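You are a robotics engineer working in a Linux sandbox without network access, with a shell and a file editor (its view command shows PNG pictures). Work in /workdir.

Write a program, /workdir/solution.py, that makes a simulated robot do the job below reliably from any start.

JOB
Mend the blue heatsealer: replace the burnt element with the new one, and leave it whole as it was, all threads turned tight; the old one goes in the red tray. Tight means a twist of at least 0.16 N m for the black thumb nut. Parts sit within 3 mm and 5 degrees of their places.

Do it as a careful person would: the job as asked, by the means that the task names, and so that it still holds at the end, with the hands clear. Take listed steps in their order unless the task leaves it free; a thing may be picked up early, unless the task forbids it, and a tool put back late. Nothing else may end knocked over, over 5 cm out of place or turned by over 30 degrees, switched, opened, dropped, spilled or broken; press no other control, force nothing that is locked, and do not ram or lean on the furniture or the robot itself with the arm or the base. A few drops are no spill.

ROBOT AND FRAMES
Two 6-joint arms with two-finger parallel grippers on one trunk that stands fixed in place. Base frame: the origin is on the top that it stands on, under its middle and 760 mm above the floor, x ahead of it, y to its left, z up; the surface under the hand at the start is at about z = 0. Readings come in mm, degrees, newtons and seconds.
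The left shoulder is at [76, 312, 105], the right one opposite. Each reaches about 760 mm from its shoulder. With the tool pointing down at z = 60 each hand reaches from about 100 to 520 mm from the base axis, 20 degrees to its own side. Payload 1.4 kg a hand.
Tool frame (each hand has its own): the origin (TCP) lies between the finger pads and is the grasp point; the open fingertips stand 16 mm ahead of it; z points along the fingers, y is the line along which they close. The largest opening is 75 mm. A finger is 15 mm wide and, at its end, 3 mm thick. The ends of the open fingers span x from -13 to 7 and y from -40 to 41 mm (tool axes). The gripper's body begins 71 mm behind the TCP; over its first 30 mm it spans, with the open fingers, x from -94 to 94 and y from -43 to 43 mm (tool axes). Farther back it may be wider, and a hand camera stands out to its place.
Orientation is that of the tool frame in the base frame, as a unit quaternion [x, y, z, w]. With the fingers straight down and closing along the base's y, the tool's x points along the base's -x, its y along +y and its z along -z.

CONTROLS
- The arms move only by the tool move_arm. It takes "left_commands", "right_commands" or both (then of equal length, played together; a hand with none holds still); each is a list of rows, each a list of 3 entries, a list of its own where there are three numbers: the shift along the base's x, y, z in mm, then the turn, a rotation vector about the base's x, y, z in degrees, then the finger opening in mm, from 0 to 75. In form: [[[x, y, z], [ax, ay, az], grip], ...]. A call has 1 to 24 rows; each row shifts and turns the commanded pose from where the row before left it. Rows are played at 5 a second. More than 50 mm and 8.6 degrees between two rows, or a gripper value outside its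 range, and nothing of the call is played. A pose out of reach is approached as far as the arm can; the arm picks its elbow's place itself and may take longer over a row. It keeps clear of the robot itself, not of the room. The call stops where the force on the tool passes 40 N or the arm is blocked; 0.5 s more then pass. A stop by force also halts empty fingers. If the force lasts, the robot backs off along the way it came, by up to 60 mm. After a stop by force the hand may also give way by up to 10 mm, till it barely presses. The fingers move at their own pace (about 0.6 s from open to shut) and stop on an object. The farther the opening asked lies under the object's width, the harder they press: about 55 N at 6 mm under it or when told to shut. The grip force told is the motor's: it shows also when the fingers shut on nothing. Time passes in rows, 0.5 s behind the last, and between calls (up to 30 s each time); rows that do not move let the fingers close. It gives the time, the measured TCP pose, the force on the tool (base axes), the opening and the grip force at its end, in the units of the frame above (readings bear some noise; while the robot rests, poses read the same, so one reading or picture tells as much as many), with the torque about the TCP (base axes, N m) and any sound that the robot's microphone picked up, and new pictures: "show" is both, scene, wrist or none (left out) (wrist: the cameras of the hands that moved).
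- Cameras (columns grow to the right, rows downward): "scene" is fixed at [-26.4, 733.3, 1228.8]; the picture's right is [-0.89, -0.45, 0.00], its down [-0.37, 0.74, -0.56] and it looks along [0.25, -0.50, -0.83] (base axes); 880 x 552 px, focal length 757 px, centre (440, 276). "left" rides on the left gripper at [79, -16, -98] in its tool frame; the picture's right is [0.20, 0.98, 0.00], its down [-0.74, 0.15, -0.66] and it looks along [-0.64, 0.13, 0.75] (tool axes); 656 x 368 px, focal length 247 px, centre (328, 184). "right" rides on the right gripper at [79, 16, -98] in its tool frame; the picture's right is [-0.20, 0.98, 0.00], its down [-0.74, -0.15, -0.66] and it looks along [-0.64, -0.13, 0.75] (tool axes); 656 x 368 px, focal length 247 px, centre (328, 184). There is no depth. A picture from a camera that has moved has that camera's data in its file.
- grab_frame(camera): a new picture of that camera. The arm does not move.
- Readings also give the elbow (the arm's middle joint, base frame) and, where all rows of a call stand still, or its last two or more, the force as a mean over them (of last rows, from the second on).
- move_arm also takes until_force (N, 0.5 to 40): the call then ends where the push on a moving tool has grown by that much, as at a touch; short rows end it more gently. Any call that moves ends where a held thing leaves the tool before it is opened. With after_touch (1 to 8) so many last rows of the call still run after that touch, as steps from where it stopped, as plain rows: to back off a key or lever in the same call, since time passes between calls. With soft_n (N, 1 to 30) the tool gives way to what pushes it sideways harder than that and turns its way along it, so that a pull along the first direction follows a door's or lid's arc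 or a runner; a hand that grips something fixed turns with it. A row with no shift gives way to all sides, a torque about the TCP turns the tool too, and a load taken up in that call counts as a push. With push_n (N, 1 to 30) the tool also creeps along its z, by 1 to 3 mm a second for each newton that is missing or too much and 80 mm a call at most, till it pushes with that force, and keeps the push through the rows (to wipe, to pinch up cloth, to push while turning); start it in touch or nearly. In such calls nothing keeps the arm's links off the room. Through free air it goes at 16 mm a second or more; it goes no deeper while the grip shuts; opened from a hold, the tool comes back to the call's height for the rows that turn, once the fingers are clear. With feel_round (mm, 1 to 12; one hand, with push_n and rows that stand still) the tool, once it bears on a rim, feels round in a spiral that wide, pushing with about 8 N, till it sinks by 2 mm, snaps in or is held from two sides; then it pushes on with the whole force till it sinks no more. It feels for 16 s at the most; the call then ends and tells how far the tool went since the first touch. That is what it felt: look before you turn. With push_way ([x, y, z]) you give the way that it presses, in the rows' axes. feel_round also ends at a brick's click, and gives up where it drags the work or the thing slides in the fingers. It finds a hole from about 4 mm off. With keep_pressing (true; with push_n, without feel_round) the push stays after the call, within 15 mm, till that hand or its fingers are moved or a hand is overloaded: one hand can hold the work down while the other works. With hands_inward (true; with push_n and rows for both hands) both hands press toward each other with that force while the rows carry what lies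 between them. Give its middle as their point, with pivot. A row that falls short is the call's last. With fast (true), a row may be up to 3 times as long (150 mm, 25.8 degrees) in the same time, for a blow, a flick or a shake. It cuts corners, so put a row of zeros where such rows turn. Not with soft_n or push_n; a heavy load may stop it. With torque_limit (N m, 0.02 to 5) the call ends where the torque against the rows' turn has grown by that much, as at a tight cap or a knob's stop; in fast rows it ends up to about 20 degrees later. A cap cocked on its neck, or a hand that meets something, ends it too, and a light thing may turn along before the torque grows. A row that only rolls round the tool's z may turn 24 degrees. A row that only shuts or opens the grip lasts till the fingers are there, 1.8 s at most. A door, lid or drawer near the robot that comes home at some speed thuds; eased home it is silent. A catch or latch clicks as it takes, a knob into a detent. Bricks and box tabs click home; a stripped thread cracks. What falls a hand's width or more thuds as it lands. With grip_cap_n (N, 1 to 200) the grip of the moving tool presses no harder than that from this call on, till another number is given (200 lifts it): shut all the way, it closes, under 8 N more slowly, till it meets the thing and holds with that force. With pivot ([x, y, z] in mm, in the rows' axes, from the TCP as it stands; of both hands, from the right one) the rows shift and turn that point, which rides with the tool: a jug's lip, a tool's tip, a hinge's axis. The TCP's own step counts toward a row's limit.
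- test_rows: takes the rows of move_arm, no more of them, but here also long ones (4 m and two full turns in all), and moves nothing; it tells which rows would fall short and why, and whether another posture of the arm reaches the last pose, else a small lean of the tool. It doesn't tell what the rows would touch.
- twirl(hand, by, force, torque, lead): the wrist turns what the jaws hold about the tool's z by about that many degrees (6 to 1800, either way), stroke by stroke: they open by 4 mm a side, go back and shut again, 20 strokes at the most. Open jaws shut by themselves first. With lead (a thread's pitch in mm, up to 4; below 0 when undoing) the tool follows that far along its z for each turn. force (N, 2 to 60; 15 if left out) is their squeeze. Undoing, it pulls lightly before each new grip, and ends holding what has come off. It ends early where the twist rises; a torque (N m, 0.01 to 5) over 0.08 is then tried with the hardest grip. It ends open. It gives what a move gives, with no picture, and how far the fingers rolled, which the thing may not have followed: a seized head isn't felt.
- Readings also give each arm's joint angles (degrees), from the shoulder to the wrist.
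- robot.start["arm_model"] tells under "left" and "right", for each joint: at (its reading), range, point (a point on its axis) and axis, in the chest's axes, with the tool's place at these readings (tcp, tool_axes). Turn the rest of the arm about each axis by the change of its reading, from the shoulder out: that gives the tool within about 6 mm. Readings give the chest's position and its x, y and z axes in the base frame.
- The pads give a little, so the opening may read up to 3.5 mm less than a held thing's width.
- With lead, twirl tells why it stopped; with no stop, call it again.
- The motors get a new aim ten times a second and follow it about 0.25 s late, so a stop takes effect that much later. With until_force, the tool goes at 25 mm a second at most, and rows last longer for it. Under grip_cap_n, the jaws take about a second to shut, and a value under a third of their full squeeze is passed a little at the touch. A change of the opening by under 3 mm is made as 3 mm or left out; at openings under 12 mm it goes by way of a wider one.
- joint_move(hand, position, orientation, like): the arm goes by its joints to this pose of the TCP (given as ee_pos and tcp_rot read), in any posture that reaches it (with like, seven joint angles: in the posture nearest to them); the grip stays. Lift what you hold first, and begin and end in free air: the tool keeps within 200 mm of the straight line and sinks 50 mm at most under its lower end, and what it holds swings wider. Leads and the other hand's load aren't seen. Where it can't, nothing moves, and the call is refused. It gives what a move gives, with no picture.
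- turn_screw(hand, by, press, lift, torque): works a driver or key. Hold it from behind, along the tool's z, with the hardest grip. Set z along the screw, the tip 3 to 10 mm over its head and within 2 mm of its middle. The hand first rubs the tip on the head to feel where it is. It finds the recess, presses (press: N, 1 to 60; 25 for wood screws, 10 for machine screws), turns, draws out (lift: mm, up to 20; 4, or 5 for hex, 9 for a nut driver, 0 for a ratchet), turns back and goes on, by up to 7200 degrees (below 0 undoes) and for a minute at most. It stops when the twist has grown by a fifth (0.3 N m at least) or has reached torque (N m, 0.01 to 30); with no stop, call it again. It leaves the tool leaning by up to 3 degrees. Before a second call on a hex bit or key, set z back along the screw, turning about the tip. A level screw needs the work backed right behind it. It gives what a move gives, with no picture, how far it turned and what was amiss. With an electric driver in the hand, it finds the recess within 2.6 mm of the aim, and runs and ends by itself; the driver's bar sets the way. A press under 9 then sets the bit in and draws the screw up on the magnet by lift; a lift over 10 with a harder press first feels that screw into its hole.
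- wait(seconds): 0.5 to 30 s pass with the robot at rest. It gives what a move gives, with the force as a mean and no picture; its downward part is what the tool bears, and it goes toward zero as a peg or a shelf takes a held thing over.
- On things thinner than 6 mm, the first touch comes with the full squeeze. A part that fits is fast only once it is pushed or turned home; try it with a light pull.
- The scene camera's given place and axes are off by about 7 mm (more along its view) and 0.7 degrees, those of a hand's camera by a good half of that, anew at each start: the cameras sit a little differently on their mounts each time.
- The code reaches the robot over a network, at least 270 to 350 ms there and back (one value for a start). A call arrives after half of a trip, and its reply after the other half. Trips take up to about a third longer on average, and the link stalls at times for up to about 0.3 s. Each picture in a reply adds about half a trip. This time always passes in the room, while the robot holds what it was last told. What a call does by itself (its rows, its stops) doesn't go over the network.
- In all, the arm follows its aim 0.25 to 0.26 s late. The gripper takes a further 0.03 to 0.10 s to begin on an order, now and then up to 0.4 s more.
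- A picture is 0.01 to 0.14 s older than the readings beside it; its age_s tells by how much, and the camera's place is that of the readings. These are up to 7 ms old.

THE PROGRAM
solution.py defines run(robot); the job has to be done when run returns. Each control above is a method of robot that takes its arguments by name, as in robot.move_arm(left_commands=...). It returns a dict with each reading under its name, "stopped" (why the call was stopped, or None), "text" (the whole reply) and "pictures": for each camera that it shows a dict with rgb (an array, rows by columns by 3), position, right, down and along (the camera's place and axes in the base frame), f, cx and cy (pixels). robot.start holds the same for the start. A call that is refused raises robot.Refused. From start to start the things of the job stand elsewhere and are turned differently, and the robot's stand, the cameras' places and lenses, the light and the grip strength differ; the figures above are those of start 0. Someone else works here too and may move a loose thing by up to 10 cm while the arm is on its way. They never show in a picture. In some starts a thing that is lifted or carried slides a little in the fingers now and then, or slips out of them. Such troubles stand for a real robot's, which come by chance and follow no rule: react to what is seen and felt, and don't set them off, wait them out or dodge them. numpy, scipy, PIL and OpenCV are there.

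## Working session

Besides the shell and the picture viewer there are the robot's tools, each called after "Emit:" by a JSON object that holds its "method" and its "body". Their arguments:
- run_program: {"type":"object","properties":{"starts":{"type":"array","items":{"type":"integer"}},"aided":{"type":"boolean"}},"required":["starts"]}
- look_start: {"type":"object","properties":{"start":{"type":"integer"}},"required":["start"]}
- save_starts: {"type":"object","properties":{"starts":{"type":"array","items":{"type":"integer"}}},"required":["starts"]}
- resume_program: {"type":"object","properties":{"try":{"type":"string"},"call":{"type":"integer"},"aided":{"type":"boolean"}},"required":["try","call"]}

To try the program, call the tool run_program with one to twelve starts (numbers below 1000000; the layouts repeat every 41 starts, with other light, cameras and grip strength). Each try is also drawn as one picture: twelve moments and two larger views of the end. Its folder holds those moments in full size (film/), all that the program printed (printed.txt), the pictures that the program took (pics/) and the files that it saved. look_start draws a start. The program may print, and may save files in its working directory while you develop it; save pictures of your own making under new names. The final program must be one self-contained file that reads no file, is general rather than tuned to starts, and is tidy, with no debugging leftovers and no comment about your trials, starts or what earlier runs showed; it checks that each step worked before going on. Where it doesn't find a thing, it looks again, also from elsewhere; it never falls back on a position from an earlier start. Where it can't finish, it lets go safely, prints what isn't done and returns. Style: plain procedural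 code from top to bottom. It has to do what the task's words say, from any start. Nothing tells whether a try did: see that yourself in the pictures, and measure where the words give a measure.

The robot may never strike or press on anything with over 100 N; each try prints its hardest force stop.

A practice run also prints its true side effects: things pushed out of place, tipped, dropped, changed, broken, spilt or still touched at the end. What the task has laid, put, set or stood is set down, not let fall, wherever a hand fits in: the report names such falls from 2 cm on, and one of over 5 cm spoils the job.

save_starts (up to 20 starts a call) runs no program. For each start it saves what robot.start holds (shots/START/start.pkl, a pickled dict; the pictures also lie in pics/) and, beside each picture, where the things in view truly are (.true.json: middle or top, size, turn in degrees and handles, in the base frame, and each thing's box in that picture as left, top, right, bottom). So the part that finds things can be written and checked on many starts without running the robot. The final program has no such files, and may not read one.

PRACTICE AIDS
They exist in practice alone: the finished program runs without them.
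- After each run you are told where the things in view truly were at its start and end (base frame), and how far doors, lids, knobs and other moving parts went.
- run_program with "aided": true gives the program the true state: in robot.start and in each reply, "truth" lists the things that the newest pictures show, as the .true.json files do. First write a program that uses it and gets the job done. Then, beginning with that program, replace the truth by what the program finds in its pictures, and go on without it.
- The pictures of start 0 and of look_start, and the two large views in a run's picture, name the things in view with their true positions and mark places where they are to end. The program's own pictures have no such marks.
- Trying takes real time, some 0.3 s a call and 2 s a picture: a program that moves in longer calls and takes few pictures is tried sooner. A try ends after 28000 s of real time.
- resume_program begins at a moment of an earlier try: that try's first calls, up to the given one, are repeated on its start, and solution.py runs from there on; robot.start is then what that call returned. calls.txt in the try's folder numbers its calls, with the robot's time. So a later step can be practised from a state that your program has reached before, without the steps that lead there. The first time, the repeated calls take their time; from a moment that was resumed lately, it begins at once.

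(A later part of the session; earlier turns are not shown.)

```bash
    room = clearances(arm, np.array(stops), opening, skip)
    return room[:, :FINGER_BALLS].min() > least[0] and room[:, FINGER_BALLS:].min() > least[1]


'''+s[b:]
a=s.index('def travel')
s=s[:a]+'''def travel(arm, T, **options):
    drive(arm, plan(arm, reach(arm, T)), **options)


def low_way(arm, start, goal, detour):
    """Cost and poses of a way for the held part that runs as low as the things under it allow."""
    name, grip = arm["held"], inv(arm["hold"])
    ways = [bearing(arm, (T @ grip)[:3, 3]) for T in (start, goal)]
    turn = wrap(yaw_of(goal) - ways[1]) - wrap(yaw_of(start) - ways[0]) + ways[1] - ways[0]
    length = np.linalg.norm((goal - start)[:2, 3]) + np.linalg.norm(detour) + abs(turn) * 1.5
    share = np.linspace(0, 1, int(length / 11) + 3)
    lean = rotvec(level(start)[:3, :3].T @ start[:3, :3])
    track = np.array([flat(*(start + s * (goal - start))[:2, 3] + np.sin(np.pi * s) * detour, 0, yaw_of(start) + s * turn)
                      @ pose(ORIGIN, rot(lean * (1 - s))) for s in share])
    hand = hand_balls(arm["hand"], arm["opening"])
    points, radii = np.r_[SHAPES[name]["skin"], apply(grip, hand[:, :3])], np.r_[0 * SHAPES[name]["skin"][:, 0], hand[:, 3]]
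    heights = np.arange(0, 141, 4.0)
    spots = points @ track[:, :3, :3].transpose(0, 2, 1) + track[:, None, :3, 3]
    room = (room_at(spots[:, None] + heights[:, None, None] * EZ, [name]) - radii).min(2)
    room[0, heights < start[2, 3]] = room[-1, heights < goal[2, 3]] = -99
    rise = np.pad((room >= np.minimum(11, room.max(1) - 0.5)[:, None]).argmax(1), 1, "edge")
    rise = np.max([rise[:-2], rise[1:-1], rise[2:]], 0)
    tight = np.maximum(11 - room[np.arange(len(rise)), rise], 0)
    cost = length + 0.15 * heights[rise].sum() + 10 * (tight ** 2).sum() + 5000 * (tight.max() > 8)
    return cost, [raised(T, height) for T, height in zip(track, heights[rise])]


def carry(arm, goal):
    """Carry the held part to a little above the goal."""
    start, grip = true_pose(arm) @ arm["hold"], inv(arm["hold"])
    detours = [np.zeros(2)] + [size * rot(EZ * angle)[:2, 0] for size in (45, 100) for angle in range(0, 360, 60)]
    for cost, way in sorted((low_way(arm, start, goal, detour) for detour in detours), key=lambda one: one[0]):
        stops = [joints_for(arm, T @ grip) for T in way]
        if cost < 5000 and all(q is not None for q in stops) and clearances(arm, np.array(stops)).min() > 2:
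            return drive(arm, stops, pace=16)
    raise Trouble("there is no free way for the %s" % arm["held"])


'''
open('src/e_plan.py','w').write(s)
EOF
rm src/f_nut.py
cat > src/f_handle.py <<'EOF'
# ---------------------------------------------------------------- finding, taking and setting down

HOVER, GAPE, PINCH = 35.0, 16.0, 12.0
PARKING = {"frame": (95, 150), "cover": (10, 88), "burnt element": (-20, 110), "new element": (-20, 110),
           "end nut": (-190, 20), "hinge nut": (135, 85)}


def go_to_see(arm, point, turn=0):
    """Bring the camera to where it sees the point from afar. Tells whether it could."""
    for swerve, pitch, far in product((0, 20, -20), (20, 32, 8, -5), (280, 230, 340)):
        T = hand_pose(ORIGIN, bearing(arm, point) + turn + swerve, pitch)
        T[:3, 3] = point - apply(T @ arm["mount"], far * unit(np.array([0, -0.38, 1])))
        if usable(arm, [T], 75, least=(40, 35)):
            travel(arm, T, grip=arm["grip"] if arm["held"] else 75)
            return True
    return False


def find(arm, name):
    """Look for a thing where it was last, from several sides, and then all over the table."""
    near = world["near"][name][:3, 3] * (1, 1, 0)
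    spots = sorted(grid((220, 340, 460), range(-420, 421, 120), [0]), key=lambda spot: np.linalg.norm(spot - near))
    for point, turn, reach_ in [(near, turn, 170) for turn in (0, 50, -50)] + [(spot, 0, 500) for spot in spots]:
        if go_to_see(arm, point, turn):
            if search_part(sight(arm), name, reach_):
                return
        if reach_ > 170 and name in SEATS:
            world["fallen"].add(name)
    raise Trouble("the %s is nowhere to be seen" % name)


def resting_pose(name):
    T = world["poses"][name]
    return level(T) if tilt_of(T) < (12 if name in NUTS else 2.5) else T


def grip_choices(arm, name):
    """Pairs of a turn that leaves the part looking the same and the tool's pose on it, the best first."""
    _, height, along = GRIPS[name]
    T = world["poses"][name]
    ahead = bearing(arm, T[:3, 3]) - yaw_of(T)
    if name in NUTS:
        return [(flat(0, 0, 0, ahead + turn), hand_pose(EZ * height, 0, pitch))
                for pitch in (10, 22, -5) for turn in sorted(range(-100, 101, 20), key=abs)]
    return [(flat(0, 0, 0, turn), hand_pose((x, 0, height), 0, pitch)) for x in (along, -25, 0, -60, 30)
            for pitch in (20, 10, 30, 0) for turn in sorted((0, 180), key=lambda turn: abs(wrap(turn - ahead)))]


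def can_grip(arm, name, tool):
    return usable(arm, [tool, raised(tool, HOVER)], GRIPS[name][0] + GAPE, [name] + ["rest"] * (name == "new element"))


def choose_grip(arm, name, goal):
    """The tool's pose on the part; if it can be, one that also serves at the goal."""
    T = resting_pose(name)
    if tilt_of(T) > 50:
        raise Trouble("the %s has toppled over" % name)
    for goals in ([] if goal is None else [[goal]]) + [[]]:
        for turn, grip in grip_choices(arm, name):
            if all(can_grip(arm, name, at @ grip) for at in [T @ turn] + goals):
                note(name, world["poses"][name] @ turn)
                return grip
    raise Trouble("the %s hand cannot get at the %s" % (arm["hand"], name))


def confirm(view, name):
    """Measure the part in a close view; where it is gone, search the view for it."""
    if check_part(view, name) or check_part(view, name, 3):
        return True
    world["refuted"].append((name, world["poses"][name][:3, 3]))
    forget(name)
    search_part(view, name, 130)
    return False


def approach(arm, name, goal=None):
    """Bring the open hand over the part and measure it. Gives the tool's pose on the part."""
    for _ in range(6):
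        if name not in world["poses"]:
            find(arm, name)
        grip = choose_grip(arm, name, goal)
        before = resting_pose(name)
        travel(arm, raised(before @ grip, HOVER), grip=GRIPS[name][0] + GAPE)
        if confirm(sight(arm), name) and np.abs(gap(resting_pose(name), before)).max() < 5:
            world["refuted"].clear()
            return grip
    raise Trouble("the %s cannot be made out" % name)


def take(arm, name, grip):
    """Take the part that the hand hovers over, and lift it a little."""
    width = GRIPS[name][0]
    go(arm, raised(resting_pose(name) @ grip, 13))
    if not confirm(sight(arm), name):
        raise Trouble("the %s is not where it was" % name)
    tool = resting_pose(name) @ grip
    go(arm, raised(tool, 1), pace=5)
    settle(arm, tool, 0.8, 0.9, apply(inv(grip), [[-60, 0, 0], [60, 0, 0]] if name not in NUTS else [ORIGIN]), 10)
    set_grip(arm, max(width - PINCH, 0))
    if not width - 4 < arm["opening"] < width + 3:
        raise Trouble("the fingers missed the %s" % name)
    hold(arm, name, inv(grip))
    go(arm, raised(tool, 21 if seated(name) else 8), pace=4, free=False)
    sight(arm)


def hold(arm, name, lie):
    if name in world["fitted"]:
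        world["fitted"].remove(name)
    world["fallen"].discard(name)
    arm.update(held=name, hold=lie)


def release(arm):
    """Open the fingers, rise, and see that the part lies where it was let go."""
    name, arm["held"] = arm["held"], None
    set_grip(arm, GRIPS[name][0] + GAPE)
    go(arm, raised(true_pose(arm), HOVER), pace=12)
    if not confirm(sight(arm), name):
        raise Trouble("the %s did not stay where it was put" % name)


def free_round(name, T):
    return room_at(apply(T, SHAPES[name]["skin"]), [name, "table"]).min()


def parking_place(arm):
    """A free place on the table for the held part, from which it can be taken again."""
    name, sealer = arm["held"], world["poses"]["sealer"]
    wish = np.array([*PARKING[name], 0])
    for shift in sorted(grid(range(-300, 301, 15), range(-90, 151, 10), [0]), key=np.linalg.norm):
        T = sealer @ pose(wish + shift)
        turns = [bearing(arm, T[:3, 3]) - yaw_of(T) + turn for turn in (0, -30, 30, -60, 60)] if name in NUTS else [0]
        if free_round(name, T) > 20:
            for goal in (T @ flat(0, 0, 0, turn) for turn in turns):
                if usable(arm, [raised(goal, up) @ inv(arm["hold"]) for up in (0, HOVER)], GRIPS[name][0] + GAPE, least=(-2, 11)):
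                    return goal
    raise Trouble("there is no free place for the %s" % name)


def place_in_tray(arm):
    for x, turn in product((0, 12, -12), (0, 180)):
        goal = level(world["poses"]["tray"]) @ flat(x, 0, 0, turn)
        goal[2, 3] = TRAY_FLOOR
        if usable(arm, [raised(goal, up) @ inv(arm["hold"]) for up in (0, HOVER)], 12 + GAPE, ["leaflet"]):
            return goal
    raise Trouble("the tray is out of reach")


def set_down(arm, choose_place):
    """Carry the held part to its place, see that the place is still there and free, and set it down."""
    goal = choose_place(arm)
    for _ in range(4):
        carry(arm, goal)
        view = sight(arm)
        if choose_place is place_in_tray and not check_part(view, "tray") and not search_part(view, "tray", 150):
            forget("tray")
            raise Trouble("the tray is not where it was")
        keep_track(view)
        last, goal = goal, choose_place(arm)
        if np.abs(gap(goal, last)).max() < 8:
            go(arm, raised(goal, 4) @ inv(arm["hold"]), pace=6)
            go(arm, raised(goal, -3) @ inv(arm["hold"]), pace=3, free=False)
            return release(arm)
    raise Trouble("the place for the %s keeps changing" % arm["held"])


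# ---------------------------------------------------------------- fitting a part
# A long part goes on with its near end first. For each part: how far its ends are from its middle,
# the height over its seat at which it meets its pins or studs, and the height at which it rests.

ENTRIES = {"new element": (PIN_X, 12.0, 0.0), "burnt element": (PIN_X, 12.0, 0.0), "cover": (84.0, 7.5, 0.0),
           "frame": (STUD_X, 15.5, 0.0), "end nut": (1.0, 12.5, 4.8), "hinge nut": (1.0, 12.5, 4.8)}


def ends_off(name, T):
    """How far the near and the far end of a part at pose T are from their seats."""
    ends = np.outer((-1, 1), EX) * ENTRIES[name][0]
    local = apply(inv(seat_of(name)) @ T, ends)
    return local[np.argsort(local[:, 0])] - ends


def seated(name):
    """Whether the part is at its seat; a nut may be anywhere up its stud."""
    T = world["poses"][name]
    off = np.abs(ends_off(name, T))
    if name in NUTS:
        return np.linalg.norm(off.mean(0)[:2]) < 3 and off[:, 2].mean() < 8 and tilt_of(T) < 12
    return off[:, :2].max() < 2.3 and off[:, 2].max() < 2 and tilt_of(T) < 4


def over_seat(name, seat, near, far):
    """The pose with the part's ends at these offsets from their seats."""
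    near, far = np.array(near, float), np.array(far, float)
    slope = np.degrees((far - near) / (2 * ENTRIES[name][0])) * (name not in NUTS)
    return seat @ pose((near + far) / 2, rot((0, -slope[2], slope[1])))


def creep(arm, T, within, rounds):
    """Bring the held part to pose T, minding its ends."""
    ends = apply(arm["hold"], np.outer((-1, 1), EX) * ENTRIES[arm["held"]][0])
    return settle(arm, T @ inv(arm["hold"]), within, 0.9, ends, rounds)


def sink(arm, seat, start, end):
    """Lower the held part's ends from one pair of heights to another, feeling about where one catches."""
    name = arm["held"]

    def down():
        return (ends_off(name, true_pose(arm) @ arm["hold"])[:, 2] < np.add(end, 2.2)).all()

    for near, far in np.linspace(start, end, 2 + int(np.subtract(start, end).max() / 2.5))[1:]:
        creep(arm, over_seat(name, seat, EZ * near, EZ * far), 0.9, 3)
    sight(arm)
    for size, angle in product((1.2, 2.2), (90, 270, 0, 180)):
        if down():
            break
        shift = size * rot(EZ * angle)[:, 0]
        creep(arm, over_seat(name, seat, shift * (start[0] > end[0]) + EZ * (end[0] - 1), shift + EZ * (end[1] - 1)), 0.5, 3)
        if down():
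            sight(arm)
    return down()


def ease_in(arm, seat):
    """Put the held part on its pins or studs and lower it until it rests."""
    name = arm["held"]
    _, entry, bottom = ENTRIES[name]
    lean = 0 if name in NUTS else 7
    stages = [(entry + 1.5, entry + 1.5 + lean), (entry - 5.5, entry - 5.5 + lean), (entry - 5.5, entry - 5.5), (bottom, bottom)]
    for _ in range(4):
        go(arm, over_seat(name, seat, EZ * (entry + 6), EZ * (entry + 6 + lean)) @ inv(arm["hold"]), pace=5, free=False)
        for within in (1.0, 0.45):
            sight(arm)
            creep(arm, over_seat(name, seat, EZ * stages[0][0], EZ * stages[0][1]), within, 14)
        if all(sink(arm, seat, start, end) for start, end in zip(stages, stages[1:]) if start != end):
            return
    raise Trouble("the %s does not go on" % name)


EOF
cat > src/g_nut.py <<'EOF'
# ---------------------------------------------------------------- turning the nuts

NUT_PITCH, NUT_OPEN, NUT_SHUT = 10.0, 34.0, 14.0
THREAD_LEAD, THREAD_TURNS, TIGHT_READING = 0.8, 6.0, 0.34


def nut_hand(base, heading):
    """The hand's pose round a nut whose underside is at base."""
    return hand_pose(base + EZ * GRIPS["end nut"][1], heading, NUT_PITCH)


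def stroke_span(arm, base):
    """The widest span of headings through which the hand can turn a nut, up to half a turn."""
    headings = bearing(arm, base) + np.arange(-110, 111, 10)
    spans, run = [], []
    for heading in headings:
        roomy = usable(arm, [raised(nut_hand(base, heading), up) for up in (0, 22)], NUT_OPEN, SEATS, (3, 11))
        run = run + [heading] if roomy else []
        spans += [(run[-19:][0], heading)] if run else []
    low, high = max(spans, key=lambda span: span[1] - span[0] - abs(sum(span) / 2 - headings[11]) / 100, default=(0, 0))
    if high - low < 40:
        raise Trouble("the %s hand has no room to turn the nut" % arm["hand"])
    return low, high


def swing(arm, base, start, end, grip, step=20.0, **options):
    """Set the grip, then swing the hand about the nut's axis from one heading to the other."""
    headings = np.linspace(start, end, int(np.ceil(abs(end - start) / step)) + 1)[1:]
    if step > 8:
        headings = np.r_[headings[:-1], end - np.sign(end - start) * min(5, abs(end - start) / 2), end]
    stops = [arm["q"]] + [reach(arm, nut_hand(base, heading)) for heading in headings]
    commands = [arm["command"]] * int(grip != arm["grip"]) + lead(arm, stops, arm["command"], 100, 25)
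    return send(arm, commands, grip, fast=step > 8, **options)


def go_round_nut(arm, name, clockwise):
    """Bring the open fingers round a nut on its stud, ready for a stroke. Gives the span of the strokes."""
    base = seat_of(name)[:3, 3]
    low, high = stroke_span(arm, base)
    headings = [(low + high) / 2] + ([low, high] if clockwise else [high, low])
    above = base + 27 * EZ
    travel(arm, nut_hand(above + 15 * EZ, headings[0]), grip=NUT_OPEN)
    if not confirm(sight(arm), name) or not seated(name):
        raise Trouble("the %s is not on its stud" % name)
    for start, end in zip(headings, headings[1:]):
        swing(arm, above, start, end, NUT_OPEN, 12)
        sight(arm)
    go(arm, nut_hand(base + EZ * THREAD_LEAD * world["turns"].get(name, 0), headings[-1]), pace=12)
    sight(arm)
    if name in world["fitted"]:
        world["fitted"].remove(name)
    return low, high


def grip_nut(arm, name, base, heading):
    settle(arm, nut_hand(base, heading), 1.6, 1.5)
    note(name, flat(*base))


def check_nut_grip(arm, name):
    if abs(arm["opening"] - GRIPS[name][0]) > 3:
        raise Trouble("the fingers lost the %s" % name)


def undo_nut(arm, name):
    """Unscrew a nut until a light pull lifts it, and hold it above its stud."""
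    low, high = go_round_nut(arm, name, clockwise=False)
    for _ in range(int(10 * 360 / (high - low))):
        turns = world["turns"].get(name, 0)
        base = seat_of(name)[:3, 3] + EZ * THREAD_LEAD * min(turns, THREAD_TURNS)
        grip_nut(arm, name, base, low)
        swing(arm, base, low, high, NUT_SHUT)
        check_nut_grip(arm, name)
        world["turns"][name] = turns = turns + (high - low) / 360
        if turns > THREAD_TURNS:
            before = true_pose(arm)[2, 3]
            go(arm, raised(nut_hand(base, high), 6.5), free=False)
            if true_pose(arm)[2, 3] > before + 3:
                world["turns"][name] = THREAD_TURNS
                hold(arm, name, inv(nut_hand(ORIGIN, 0)))
                go(arm, raised(nut_hand(base, high), 18), pace=8)
                return sight(arm)
            go(arm, nut_hand(base, high), free=False)
        swing(arm, base + 1.5 * EZ, high, low, NUT_OPEN)
    raise Trouble("the %s does not come off" % name)


def do_up_nut(arm, name):
    """Screw a nut down in long strokes until it resists, then in short steps until it is tight."""
    low, high = go_round_nut(arm, name, clockwise=True)
    seat, heading, turned, careful, torques = seat_of(name)[:3, 3], high, 0.0, 0, [0.0]
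    while np.mean(torques[-2:]) < TIGHT_READING:
        if turned > THREAD_TURNS + 3:
            raise Trouble("the %s does not get tight" % name)
        turns = world["turns"][name]
        base = seat + EZ * THREAD_LEAD * turns
        if heading < low + 4:
            swing(arm, base + 1.5 * EZ, heading, high, NUT_OPEN)
            heading, torques = high, [0.0]
        if arm["grip"] == NUT_OPEN:
            grip_nut(arm, name, base, heading)
        base = base - EZ * (3 if turned < 1.5 else 1)
        if careful:
            end = heading - 4
            swing(arm, base, heading, end, NUT_SHUT, 4)
            torques.append(abs(arm["torque"][2]))
            careful = max(careful - 1, int(torques[-1] > 0.13))
        elif swing(arm, base, heading, low, NUT_SHUT, 20 if turns > 1 else 8, torque_limit=0.2)["stopped"]:
            end, careful = heading + wrap(yaw_of(true_pose(arm)) + 180 - heading), 8
        else:
            end = low
        check_nut_grip(arm, name)
        turned, world["turns"][name] = turned + (heading - end) / 360, max(turns - (heading - end) / 360, 0)
        heading = end
    swing(arm, seat, heading, heading + 3, NUT_SHUT, 4)
    set_grip(arm, NUT_OPEN)
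    go(arm, nut_hand(seat + 27 * EZ, heading + 3), pace=12)
    view = sight(arm)
    note(name, flat(*seat + 2 * EZ))
    if not check_part(view, name, 1.5) or abs(world["poses"][name][2, 3] - seat[2]) > 2.2:
        raise Trouble("the %s has stuck before it was down" % name)
    note(name, flat(*seat))
    world["fitted"].append(name)
    return np.mean(torques[-2:])


EOF
cat > src/h_job.py <<'EOF'
# ---------------------------------------------------------------- the job

def get_bearings(arm):
    """Find how the camera sits on the hand, and learn the arm's error from several views of the sealer."""
    if not arm["seen"]:
        mount, share = fit_mount(arm["hand"], world["robot"].start["pictures"][arm["hand"]], world["robot"].start[arm["hand"] + "_opening"])
        arm["mount"] = mount if share > 0.5 else arm["mount"]
    views = []
    for turn, x in ((0, -40), (-35, 0), (35, -60), (0, 60), (-60, -100), (60, 0)):
        side = 1 if arm["hand"] == "right" else -1
        if len(views) < 3 and go_to_see(arm, apply(world["poses"]["sealer"], [side * x, 0, DECK]), side * turn):
            views += [view for view in [sight(arm)] if view["sealer"]]
    if len(views) < 2:
        raise Trouble("the %s hand does not see the sealer" % arm["hand"])
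    return views


def find_sealer(arm):
    picture = world["robot"].start["pictures"]["scene"]
    axes = Rotation.from_matrix(np.array([picture["right"], picture["down"], picture["along"]]).T)
    middle = np.array([380.0, 0, 0])
    T = search_sealer(make_view(picture, pose(picture["position"], axes.as_matrix())), middle, 280)
    for heading in (35, 55, 15, 75):
        if T is None:
            go(arm, raised(true_pose(arm), 190 - true_pose(arm)[2, 3]))
            go(arm, hand_pose((260, -200, 210), heading, 22))
            T = search_sealer(look(arm), middle, 280)
    if T is None:
        raise Trouble("the sealer is nowhere to be seen")
    place_sealer(T)


def survey(arm, _):
    if "sealer" not in world["poses"]:
        find_sealer(arm)
    views = get_bearings(arm)
    for name in ("new element", "tray"):
        world["near"].setdefault(name, world["poses"]["sealer"] @ flat(-180, 80))
        if name not in world["poses"] and not any(search_part(view, name, 400) for view in views):
            find(arm, name)
    T = world["poses"]["new element"]
    if T[2, 3] > REST_TOP / 2:
        world["fixtures"].append(("rest", flat(*T[:2, 3], 0, yaw_of(T)), box(100, 13, 0, REST_TOP)))


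def lift_off(arm, name):
    """Take a part from the sealer, or from wherever it has got to."""
    if name in NUTS and name in world["poses"] and seated(name):
        return undo_nut(arm, name)
    grip = approach(arm, name)
    if name in NUTS and seated(name):
        return undo_nut(arm, name)
    take(arm, name, grip)


def take_off(arm, name):
    if not arm["seen"]:
        get_bearings(arm)
    if name not in world["poses"]:
        approach(arm, name)
    T = world["poses"][name]
    if T[2, 3] > 4 or tilt_of(T) > 5 or free_round(name, T) < 15:
        lift_off(arm, name)
        set_down(arm, parking_place)


def in_tray(name):
    ends = apply(inv(world["poses"]["tray"]) @ world["poses"][name], SHAPES[name]["skin"])
    return (np.abs(ends[:, :2]) < (122, 39)).all() and ends[:, 2].max() < 22


def discard(arm, name):
    if "tray" not in world["poses"]:
        find(arm, "tray")
    lift_off(arm, name)
    set_down(arm, place_in_tray)
    if not in_tray(name):
        raise Trouble("the %s is not in the tray" % name)


def put_on(arm, name):
    seat = seat_of(name)
    if name in NUTS:
        seat = flat(*seat[:3, 3], np.mean(stroke_span(arm, seat[:3, 3])))
    grip = approach(arm, name, seat)
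    if not seated(name):
        take(arm, name, grip)
        if not can_grip(arm, name, seat @ inv(arm["hold"])):
            raise Trouble("the %s has to be gripped anew" % name)
        carry(arm, raised(seat, ENTRIES[name][1] + 6))
        ease_in(arm, seat)
        release(arm)
        if not seated(name):
            raise Trouble("the %s does not sit right" % name)
    if name not in NUTS:
        T = world["poses"][name]
        note(name, flat(*T[:2, 3], seat[2, 3], yaw_of(T)))
        world["fitted"].append(name)


def screw_on(arm, name):
    if world["turns"][name] < THREAD_TURNS:
        take_off(arm, name)
    put_on(arm, name)
    print("the %s is tight at a reading of %.2f N m" % (name, do_up_nut(arm, name)))


def withdraw(arm):
    """Set down what the hand holds, open it and lift it clear."""
    if arm["held"]:
        set_down(arm, parking_place)
    elif room_at(true_pose(arm)[None, :3, 3])[0] < 45:
        set_grip(arm, max(min(arm["opening"] + 10, 75), arm["grip"]))
        go(arm, raised(true_pose(arm), 30), pace=12)


def rest(arm, _=None):
    heading = 55 if arm["hand"] == "left" else -25
    travel(arm, hand_pose(arm["foot"] * (1, 1, 0) + rot(EZ * heading) @ (260, 0, 150), heading, 10))


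def persist(step, arm, name):
    """Do a step, and begin it anew when it goes wrong. Tells whether it was done."""
    for _ in range(6):
        try:
            if world["busy"] not in (None, arm["hand"]):
                rest(world["arms"][world["busy"]])
            world["busy"] = arm["hand"]
            step(arm, name)
            return True
        except (Trouble, world["robot"].Refused) as trouble:
            print("trouble:", trouble)
        try:
            withdraw(arm)
        except (Trouble, world["robot"].Refused) as trouble:
            print("trouble:", trouble)
    return False


STEPS = (("find the sealer, the new element and the tray", survey, "right", None),
         ("take the end nut off", take_off, "right", "end nut"),
         ("take the hinge nut off", take_off, "left", "hinge nut"),
         ("take the frame off", take_off, "right", "frame"),
         ("take the cover off", take_off, "right", "cover"),
         ("put the burnt element in the tray", discard, "right", "burnt element"),
         ("fit the new element", put_on, "right", "new element"),
         ("fit the cover", put_on, "right", "cover"),
         ("fit the frame", put_on, "right", "frame"),
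         ("screw the end nut on", screw_on, "right", "end nut"),
         ("screw the hinge nut on", screw_on, "left", "hinge nut"),
         ("take the hands away", rest, "left", None))


def run(robot):
    set_up(robot)
    for index, (_, step, hand, name) in enumerate(STEPS):
        if not persist(step, world["arms"][hand], name):
            print("not done:", "; ".join(words for words, *_ in STEPS[index:]))
            return
    print("the sealer is mended")
EOF
sed -i 's/^import cv2$/from itertools import product\n\nimport cv2/' src/a_geom.py
cat > dev.py <<'EOF'


# ======== development only
import pickle, time, os, traceback
np.set_printoptions(suppress=True, precision=2, linewidth=170)
DEV={'n':0,'calls':0,'last':{'time':0},'log':open('log.txt','w',buffering=1),'truth':{}}
_print=print
def LOG(*a): _print('[%d|%.0f]'%(DEV['calls'],DEV['last'].get('time',0)),*a,file=DEV['log'])
def print(*a): LOG('##',*a);_print('[%d]'%DEV['calls'],*a)
TN={'frame':'clamp frame','cover':'brown element cover','burnt element':'burnt element','new element':'element','end nut':'black thumb nut','hinge nut':'black thumb nut','tray':'red tray','sealer':'blue heatsealer'}
def xt(name): return [(t['centre'],t['yaw'],t.get('tilt')) for t in DEV['last'].get('truth',[]) if t['name']==TN[name]]
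def rel(T): g=inv(world['poses']['sealer'])@T;return '(%.1f %.1f %.1f|%.1f %.1f %.1f)'%(*g[:3,3],*Rotation.from_matrix(g[:3,:3]).as_euler('xyz',degrees=True))
_look=look
def look(arm):
    v=_look(arm);DEV['n']+=1;v['n']=DEV['n']
    os.makedirs('looks',exist_ok=True)
    pickle.dump(dict(png=cv2.imencode('.png',v['rgb'])[1],pose=v['pose'],f=v['f'],hand=arm['hand'],mount=arm['mount'],opening=arm['opening'],q=arm['q'],play=arm['play'],read=chain(arm,arm['q'])[0],
       poses=dict(world['poses']),near=dict(world['near']),fixtures=list(world['fixtures']),fallen=set(world['fallen']),fitted=list(world['fitted']),held=arm['held'],hold=arm['hold'],call=DEV['calls'],truth=DEV['last'].get('truth')),open('looks/%03d.pkl'%v['n'],'wb'))
    for t in DEV['last'].get('truth',[]):
        if t['name'] in('red tray','blue heatsealer','element'):
            o=DEV['truth'].get(t['name'])
            if o is not None and np.abs(np.subtract(o,t['centre'])).max()>1.5 and arm['held']!='new element': LOG('   TRUTH moved',t['name'],o,t['centre'],t['yaw'])
            DEV['truth'][t['name']]=t['centre']
    return v
class Counter:
    def __init__(s,robot): s.r=robot;s.start=robot.start;s.Refused=robot.Refused
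    def __getattr__(s,k):
        f=getattr(s.r,k)
        def g(*a,**kw):
            DEV['calls']+=1;r=f(*a,**kw);DEV['last']=r
            x=[l for l in r['text'].split('\n') if not l.startswith(('left_','right_','time:','chest ','left joints','right joints')) and l.strip() and 'pictur' not in l]
            if x and k=='move_arm': LOG('   <%s>'%(' | '.join(x)[:300]))
            return r
        return g
def checkpoint(name):
    LOG('== checkpoint',name,'call',DEV['calls'],'look',DEV['n'])
    pickle.dump(({k:v for k,v in world.items() if k!='robot'},{k:DEV[k] for k in('n','calls')}),open('ck_%s.pkl'%name,'wb'))
def restore(robot,fn):
    w,d=pickle.load(open(fn,'rb'));world.clear();world.update(w,robot=robot);DEV.update(d)
def wrapf(name,after,before=None):
    f=globals()[name]
    def g(*a,**k):
        c=DEV['calls'];t=time.process_time();b=before(*a,**k) if before else None
        r=f(*a,**k);m=after(r,b,*a,**k)
        if m: LOG(m+(' {%d calls}'%(DEV['calls']-c) if DEV['calls']>c else '')+(' {%.0fs cpu}'%(time.process_time()-t) if time.process_time()-t>3 else ''))
        return r
    globals()[name]=g
wrapf('match_sealer',lambda r,b,view,tool,spread:'  look %d sealer sp %.1f %s %.2f n%d'%(view.get('n',0),spread[:3].max(),r['twist'].round(1),r['share'],r['count']))
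wrapf('search_sealer',lambda r,b,*a:'  search_sealer %s'%(None if r is None else (r[:3,3].round(),round(yaw_of(r),1)),))
wrapf('fit_part',lambda r,b,*a,**k:DEV.update(fp=r))
def fp(): return '%.2f n%d'%(DEV['fp']['share'],DEV['fp']['count'])
wrapf('sight_held',lambda r,b,arm,view:'    held %s %s %s slid %s %s'%(arm['held'],fp(),rel(world['poses'][arm['held']]),gap(inv(b)@arm['hold'],np.eye(4)).round(1),xt(arm['held'])),lambda arm,view:arm['hold'])
wrapf('check_part',lambda r,b,view,name,*a:'    check %s %s %s %s %s'%(name,r,fp(),rel(DEV['fp']['pose']),xt(name)))
wrapf('search_part',lambda r,b,view,name,*a:'    SEARCH %s %s %s'%(name,rel(world['poses'][name]) if r else None,xt(name)))
wrapf('plan',lambda r,b,arm,goal:'  plan %d'%len(r) if len(r)>1 else None)
wrapf('carry',lambda r,b,arm,goal:'  carried to %s at %s'%(rel(goal),rel(true_pose(arm)@arm['hold'])))
wrapf('choose_grip',lambda r,b,arm,name,goal:'  grip %s x %.0f pitch %.0f at %s'%(name,r[0,3],180-tilt_of(r),rel(world['poses'][name])))
wrapf('take',lambda r,b,arm,name,grip:'  took %s opening %.1f'%(name,arm['opening']))
wrapf('creep',lambda r,b,arm,T,*a:'      creep %s want %s got %s F %s'%(r,ends_off(arm['held'],T).round(1).ravel(),ends_off(arm['held'],true_pose(arm)@arm['hold']).round(1).ravel(),arm['force']))
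wrapf('sink',lambda r,b,arm,seat,s,e:'  sink %s %s'%(e,r))
wrapf('stroke_span',lambda r,b,*a:'  span %.0f %.0f'%r)
wrapf('swing',lambda r,b,arm,base,s,e,grip,*a,**k:'      swing %.0f>%.0f %s %s F %s M %.2f o %.1f'%(s,e,'shut' if grip<20 else 'open',gap(true_pose(arm),nut_hand(base,e))[[0,1,2,5]].round(1),arm['force'],arm['torque'][2],arm['opening']))
_persist=persist
def persist(step,arm,name):
    i=[k for k,s in enumerate(STEPS) if s[1] is step and s[3]==name][0]
    checkpoint(str(i));LOG('=====',STEPS[i][0]);return _persist(step,arm,name)
_run=run
def run(robot):
    robot=Counter(robot)
    try:
        if RESUME:
            restore(robot,'/workdir/runs/%s/ck_%d.pkl'%RESUME)
        else: set_up(robot)
        for index,(_,step,hand,name) in enumerate(STEPS):
            if index<(RESUME[1] if RESUME else 0) or index>LAST: continue
            if not persist(step,world['arms'][hand],name): print('NOT DONE',index);break
        else: print('ALL DONE')
        checkpoint('end')
    except Exception: print(traceback.format_exc())
EOF
echo 'RESUME=None;LAST=99' > main.py; sh build.sh; python -c "import ast;ast.parse(open('solution.py').read())"; python -m pyflakes solution.py 2>&1 | head
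```

```text
python3.13: No module named pyflakes
```

```bash
cd /workdir && ls && wc -l src/*.py dev.py main.py && cat src/a_geom.py src/b_model.py
```

```text
V.pkl
armfit.py
armfit2.py
ba0.py
ba1.py
ba2.pkl
ba2.py
base0.py
build.sh
dev.py
eng0.py
fing.pkl
fingers_fit.py
geo0.py
kin.py
lib.py
main.py
mont.py
o0
o1
obs.pkl
pics
runs
shots
solution.py
src
src_old1
start0
t1.py
t10.py
t11.py
t2.py
t3.py
t4.py
t5.py
t6.py
t7.py
t8.py
t9.py
tt.py
v
vl.py
vz.py
zoom.py
   83 src/a_geom.py
  143 src/b_model.py
  217 src/c_vision.py
  102 src/c_z_search.py
  222 src/d_arm.py
  163 src/e_plan.py
  165 src/e_see.py
  240 src/f_handle.py
  126 src/g_nut.py
  160 src/h_job.py
   79 dev.py
    1 main.py
 1701 total
"""Mend the blue heatsealer: swap its burnt element for the new one.

The hand cameras are matched against edge models of the sealer and its parts. That gives the
parts' poses and, from the sealer, the gap between each arm's readings and its true pose.
Lengths are in mm and angles in degrees. A pose is a 4 x 4 matrix in the base frame. A twist is
a shift and a rotation vector about a given point.
"""
from itertools import product

import cv2
import numpy as np
from scipy.spatial.distance import cdist
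from scipy.spatial.transform import Rotation

EX, EY, EZ = np.eye(3)
ORIGIN = np.zeros(3)


class Trouble(Exception):
    """A step did not work."""


# ---------------------------------------------------------------- geometry

def rot(vector):
    return cv2.Rodrigues(np.radians(np.asarray(vector, float)))[0]


def rotvec(R):
    return Rotation.from_matrix(R).as_rotvec(degrees=True)


def pose(place=ORIGIN, R=np.eye(3)):
    T = np.eye(4)
    T[:3, :3], T[:3, 3] = R, place
    return T


def flat(x, y, z=0.0, yaw=0.0):
    return pose((x, y, z), rot(EZ * yaw))


def inv(T):
    return pose(-T[:3, :3].T @ T[:3, 3], T[:3, :3].T)


def apply(T, points):
    return np.asarray(points) @ T[:3, :3].T + T[:3, 3]


def unit(v):
    return v / np.maximum(np.linalg.norm(v, axis=-1, keepdims=True), 1e-9)


def twist(x, centre):
    R = rot(x[3:])
    return pose(centre + x[:3] - R @ centre, R)


def gap(A, B):
    """The twist about B's origin that takes pose B to pose A."""
    return np.r_[A[:3, 3] - B[:3, 3], rotvec(A[:3, :3] @ B[:3, :3].T)]


def raised(T, height):
    return pose(EZ * height) @ T


def level(T):
    return flat(*T[:3, 3], yaw_of(T))


def yaw_of(T):
    return np.degrees(np.arctan2(T[1, 0], T[0, 0]))


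def tilt_of(T):
    return np.degrees(np.arccos(np.clip(T[2, 2], -1, 1)))


def wrap(angle, period=360.0):
    return (angle + period / 2) % period - period / 2

# ---------------------------------------------------------------- shapes
# An edge sample is a row: point, tangent, the normals of its two faces, radius of its rounding.
# A solid hides edges: a box or an upright cylinder, given by its lowest and highest corner.
# Marks are points of a known tint. A part's origin is in the middle of its underside.

def line(a, b, n1, n2, radius=0.0, step=4.0):
    a, b = np.array(a, float), np.array(b, float)
    count = max(3, int(np.linalg.norm(b - a) / step))
    along = (np.arange(count)[:, None] + 0.5) / count
    return np.c_[a + (b - a) * along, np.tile(np.r_[unit(b - a), n1, n2, radius], (count, 1))]


def ring(centre, radius, count, facing=EZ, outward=1):
    angle = np.arange(count) * 2 * np.pi / count
    out = np.c_[np.cos(angle), np.sin(angle), 0 * angle]
    return np.c_[centre + radius * out, np.cross(EZ, out), np.tile(facing, (count, 1)), outward * out, 0 * angle]


def rectangle(x, y, z, facing=EZ, outward=1):
    return np.concatenate([np.r_[line((-x, s * y, z), (x, s * y, z), facing, outward * s * EY),
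                                 line((s * x, -y, z), (s * x, y, z), facing, outward * s * EX, step=1.5)]
                           for s in (-1, 1)])


def shaft(x, radius, low, high):
    return np.concatenate([line((x, 0, low), (x, 0, high), a * EX, b * EY, radius, 1.5)
                           for a in (-1, 1) for b in (-1, 1)])


def grid(xs, ys, zs):
    return np.stack(np.meshgrid(xs, ys, zs), -1).reshape(-1, 3).astype(float)


def box(x, y, low, high, x0=0.0, y0=0.0):
    return "box", np.array([x0 - x, y0 - y, low]), np.array([x0 + x, y0 + y, high])


def cylinder(radius, low, high, x0=0.0):
    return ("cylinder",) + box(radius, radius, low, high, x0)[1:]


def shape(edges, solids, marks):
    low, high = np.min([s[1] for s in solids], 0), np.max([s[2] for s in solids], 0)
    return {"edges": np.concatenate(edges), "solids": solids, "marks": marks, "low": low, "high": high,
            "skin": grid(*[np.linspace(a, b, 2 + int((b - a) / 14)) for a, b in zip(low, high)])}


STUD_X, PIN_X, DECK, TRAY_FLOOR, REST_TOP = 114.0, 90.0, 60.0, 4.0, 14.0


def body_shape():
    """x runs toward the hinge and y toward the label; the origin is on the table under the element."""
    r = 5.6
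    x0, x1, y, low, high = -132.9 + r, 185.0, 40.1 - r, 4.4 + r, DECK - r
    edges = [line((x0, -y, high), (x0, y, high), EZ, -EX, r, 3), line((x0, -y, low), (x0, y, low), -EZ, -EX, r)]
    solids = [box(160, 38.3, 6, 58.3, 29), box(156, 34.5, 50, DECK, 29)]
    for s in (-1, 1):
        stud, pin = s * STUD_X, s * PIN_X
        edges += [line((x0, s * y, high), (x1, s * y, high), EZ, s * EY, r),
                  line((x0, s * y, low), (x1, s * y, low), -EZ, s * EY, r, 8),
                  line((x0, s * y, low), (x0, s * y, high), -EX, s * EY, r, 3),
                  ring((stud, 0, 62), 7, 20), shaft(stud, 2.45, 65, 75.5), ring((stud, 0, 77.5), 1.5, 8),
                  shaft(pin, 1.9, 60.5, 69.5)]
        solids.append(cylinder(2.3, DECK, 77.5, stud))
    label, socket, dial = pose((44.1, 40.3, 30.8), rot(-90 * EX)), pose((-133.1, 0, 27.3), rot(-90 * EY)), \
        pose((-78, 40, 30.8), rot(-90 * EX))
    for T, rows in ((label, rectangle(47.2, 15.4, 0)), (socket, rectangle(9.9, 13.4, 0)),
                    (dial, np.r_[ring((0, 0, 11.5), 11, 20), shaft(0, 11, 3, 10)])):
        if T is not dial:
            rows[:, 9:12] = EZ
        edges.append(np.c_[apply(T, rows[:, :3]), (rows[:, 3:12].reshape(-1, 3) @ T[:3, :3].T).reshape(-1, 9), rows[:, 12]])
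    return shape(edges, solids, {"blue": np.r_[grid(range(-125, 151, 25), (-33, 33), [DECK]), grid([-132], (-28, 28), (15, 45))]})


def frame_shape():
    edges, solids = [rectangle(100, 10.1, 3, outward=-1)], []
    for s in (-1, 1):
        edges += [line((s * 127, -24, 3), (s * 127, 24, 3), EZ, s * EX, step=2.5),
                  line((-70, s * 24, 11.7), (70, s * 24, 11.7), EZ, s * EY),
                  line((-70, s * 21.9, 11.7), (70, s * 21.9, 11.7), EZ, -s * EY, step=8),
                  ring((s * STUD_X, 0, 3), 3.1, 12, outward=-1)]
        for e in (-1, 1):
            edges += [line((e * 70, s * 24, 3), (e * 127, s * 24, 3), EZ, s * EY),
                      line((e * 69.7, s * 24, 3), (e * 69.7, s * 24, 11.7), e * EX, s * EY, step=2)]
        solids += [box(70, 1.1, 0, 11.7, 0, s * 22.9), box(127, 6.95, 0, 3, 0, s * 17.05),
                   box(13.5, 24, 0, 3, s * 113.5)]
    return shape(edges, solids, {"plain": grid(range(-120, 121, 30), (-16, 16), [3])})


def cover_shape():
    edges = [rectangle(84, 8.6, 10)]
    for s in (-1, 1):
        edges += [line((-84, s * 19.9, 2), (84, s * 19.9, 2), EZ, s * EY)]
        edges += [line((e * 84, s * 8.6, 2), (e * 84, s * 19.9, 2), EZ, e * EX, step=2) for e in (-1, 1)]
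    return shape(edges, [box(84, 8.6, 0, 10), box(84, 19.9, 0, 2)], {"warm": grid(range(-78, 79, 26), (-14, 0, 14), [2])})


def element_shape(marks):
    edges = [rectangle(97.8, 5.9, 7.4), rectangle(97.8, 5.9, 0, -EZ)]
    for s in (-1, 1):
        edges += [ring((s * PIN_X, 0, 7.4), 2.75, 12, outward=-1), ring((s * PIN_X, 0, 0), 2.75, 12, -EZ, -1),
                  line((s * 82.3, -5.9, 7.4), (s * 82.3, 5.9, 7.4), EZ, EZ, step=2),
                  line((-80, s * 2, 7.7), (80, s * 2, 7.7), EZ, EZ, step=8)]
        edges += [line((s * 97.8, e * 5.9, 0), (s * 97.8, e * 5.9, 7.4), s * EX, e * EY, step=2) for e in (-1, 1)]
    return shape(edges, [box(97.8, 5.9, 0, 7.4)], dict(marks, warm=grid((-95, -85, 85, 95), (-3, 3), [7.4])))


def nut_shape():
    edges = [ring((0, 0, 16), 12.25, 32), ring((0, 0, 5.3), 12.25, 32, -EZ), shaft(0, 12.4, 6, 15),
             ring((0, 0, 16), 2.55, 12, outward=-1), ring((0, 0, 0), 2.55, 12, -EZ, -1)]
    return shape(edges, [cylinder(12.25, 5.3, 16), cylinder(7.5, 0, 5.3)], {"plain": grid((-6, 0, 6), (-6, 0, 6), [11])})


def tray_shape():
    edges, solids = [], [box(123, 40.5, 1, TRAY_FLOOR)]
    for s in (-1, 1):
        for z, facing in ((20, EZ), (3, -EZ)):
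            edges += [line((-112, s * 40.5, z), (112, s * 40.5, z), facing, s * EY, 2),
                      line((s * 123, -30, z), (s * 123, 30, z), facing, s * EX, 2, 2)]
        solids += [box(124, 1, 3, 21, 0, s * 40.5), box(1, 41.5, 3, 21, s * 123)]
    return shape(edges, solids, {"red": grid(range(-115, 116, 23), (-34, 34), [20])})


RIBBON = grid(range(-70, 71, 20), [0], [7.4])
SHAPES = {"sealer": body_shape(), "tray": tray_shape(), "cover": cover_shape(), "frame": frame_shape(),
          "burnt element": element_shape({"dark": RIBBON}), "new element": element_shape({"pale": RIBBON + 3.8 * EY}),
          "end nut": nut_shape(), "hinge nut": nut_shape()}
SEATS = {"burnt element": flat(0, 0, DECK), "new element": flat(0, 0, DECK), "cover": flat(0, 0, DECK),
         "frame": flat(0, 0, DECK + 2), "end nut": flat(-STUD_X, 0, DECK + 5), "hinge nut": flat(STUD_X, 0, DECK + 5)}
NUTS = ("end nut", "hinge nut")
# Where a part is gripped: its width there, and the grasp point's height and place along it.
GRIPS = {"frame": (48, 18.5, -50), "cover": (17, 20, -45), "burnt element": (12, 18.3, -45),
         "new element": (12, 18.3, -45), "end nut": (24.5, 23.5, 0), "hinge nut": (24.5, 23.5, 0)}

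# The outlines of the right hand's shut fingers as its camera sees them, and that camera's mount,
# in the tool frame. The left hand is the mirror image.
FINGERS = (np.array([[4.71, -25.37, -64.17], [6.81, -23.08, -49.73], [6.56, -7.8, -12.49], [6.37, -3.14, 14.93],
                     [5.56, -0.56, 14.81], [-6.05, -0.04, 13.17], [-48.35, -2.47, -34.11]]),
           np.array([[-57.63, 2.34, -45.32], [-9.05, -0.79, 9.75], [4.55, -0.19, 16.2], [6.26, 2.29, 15.25],
                     [6.35, 7.22, -12.55], [6.31, 24.94, -54.71], [6.17, 24.97, -62.33], [-41.98, 24.05, -63.06]]))
MOUNT = pose((78.62, 16.3, -98.21), rot((-29.499, -36.235, 96.816)))
```

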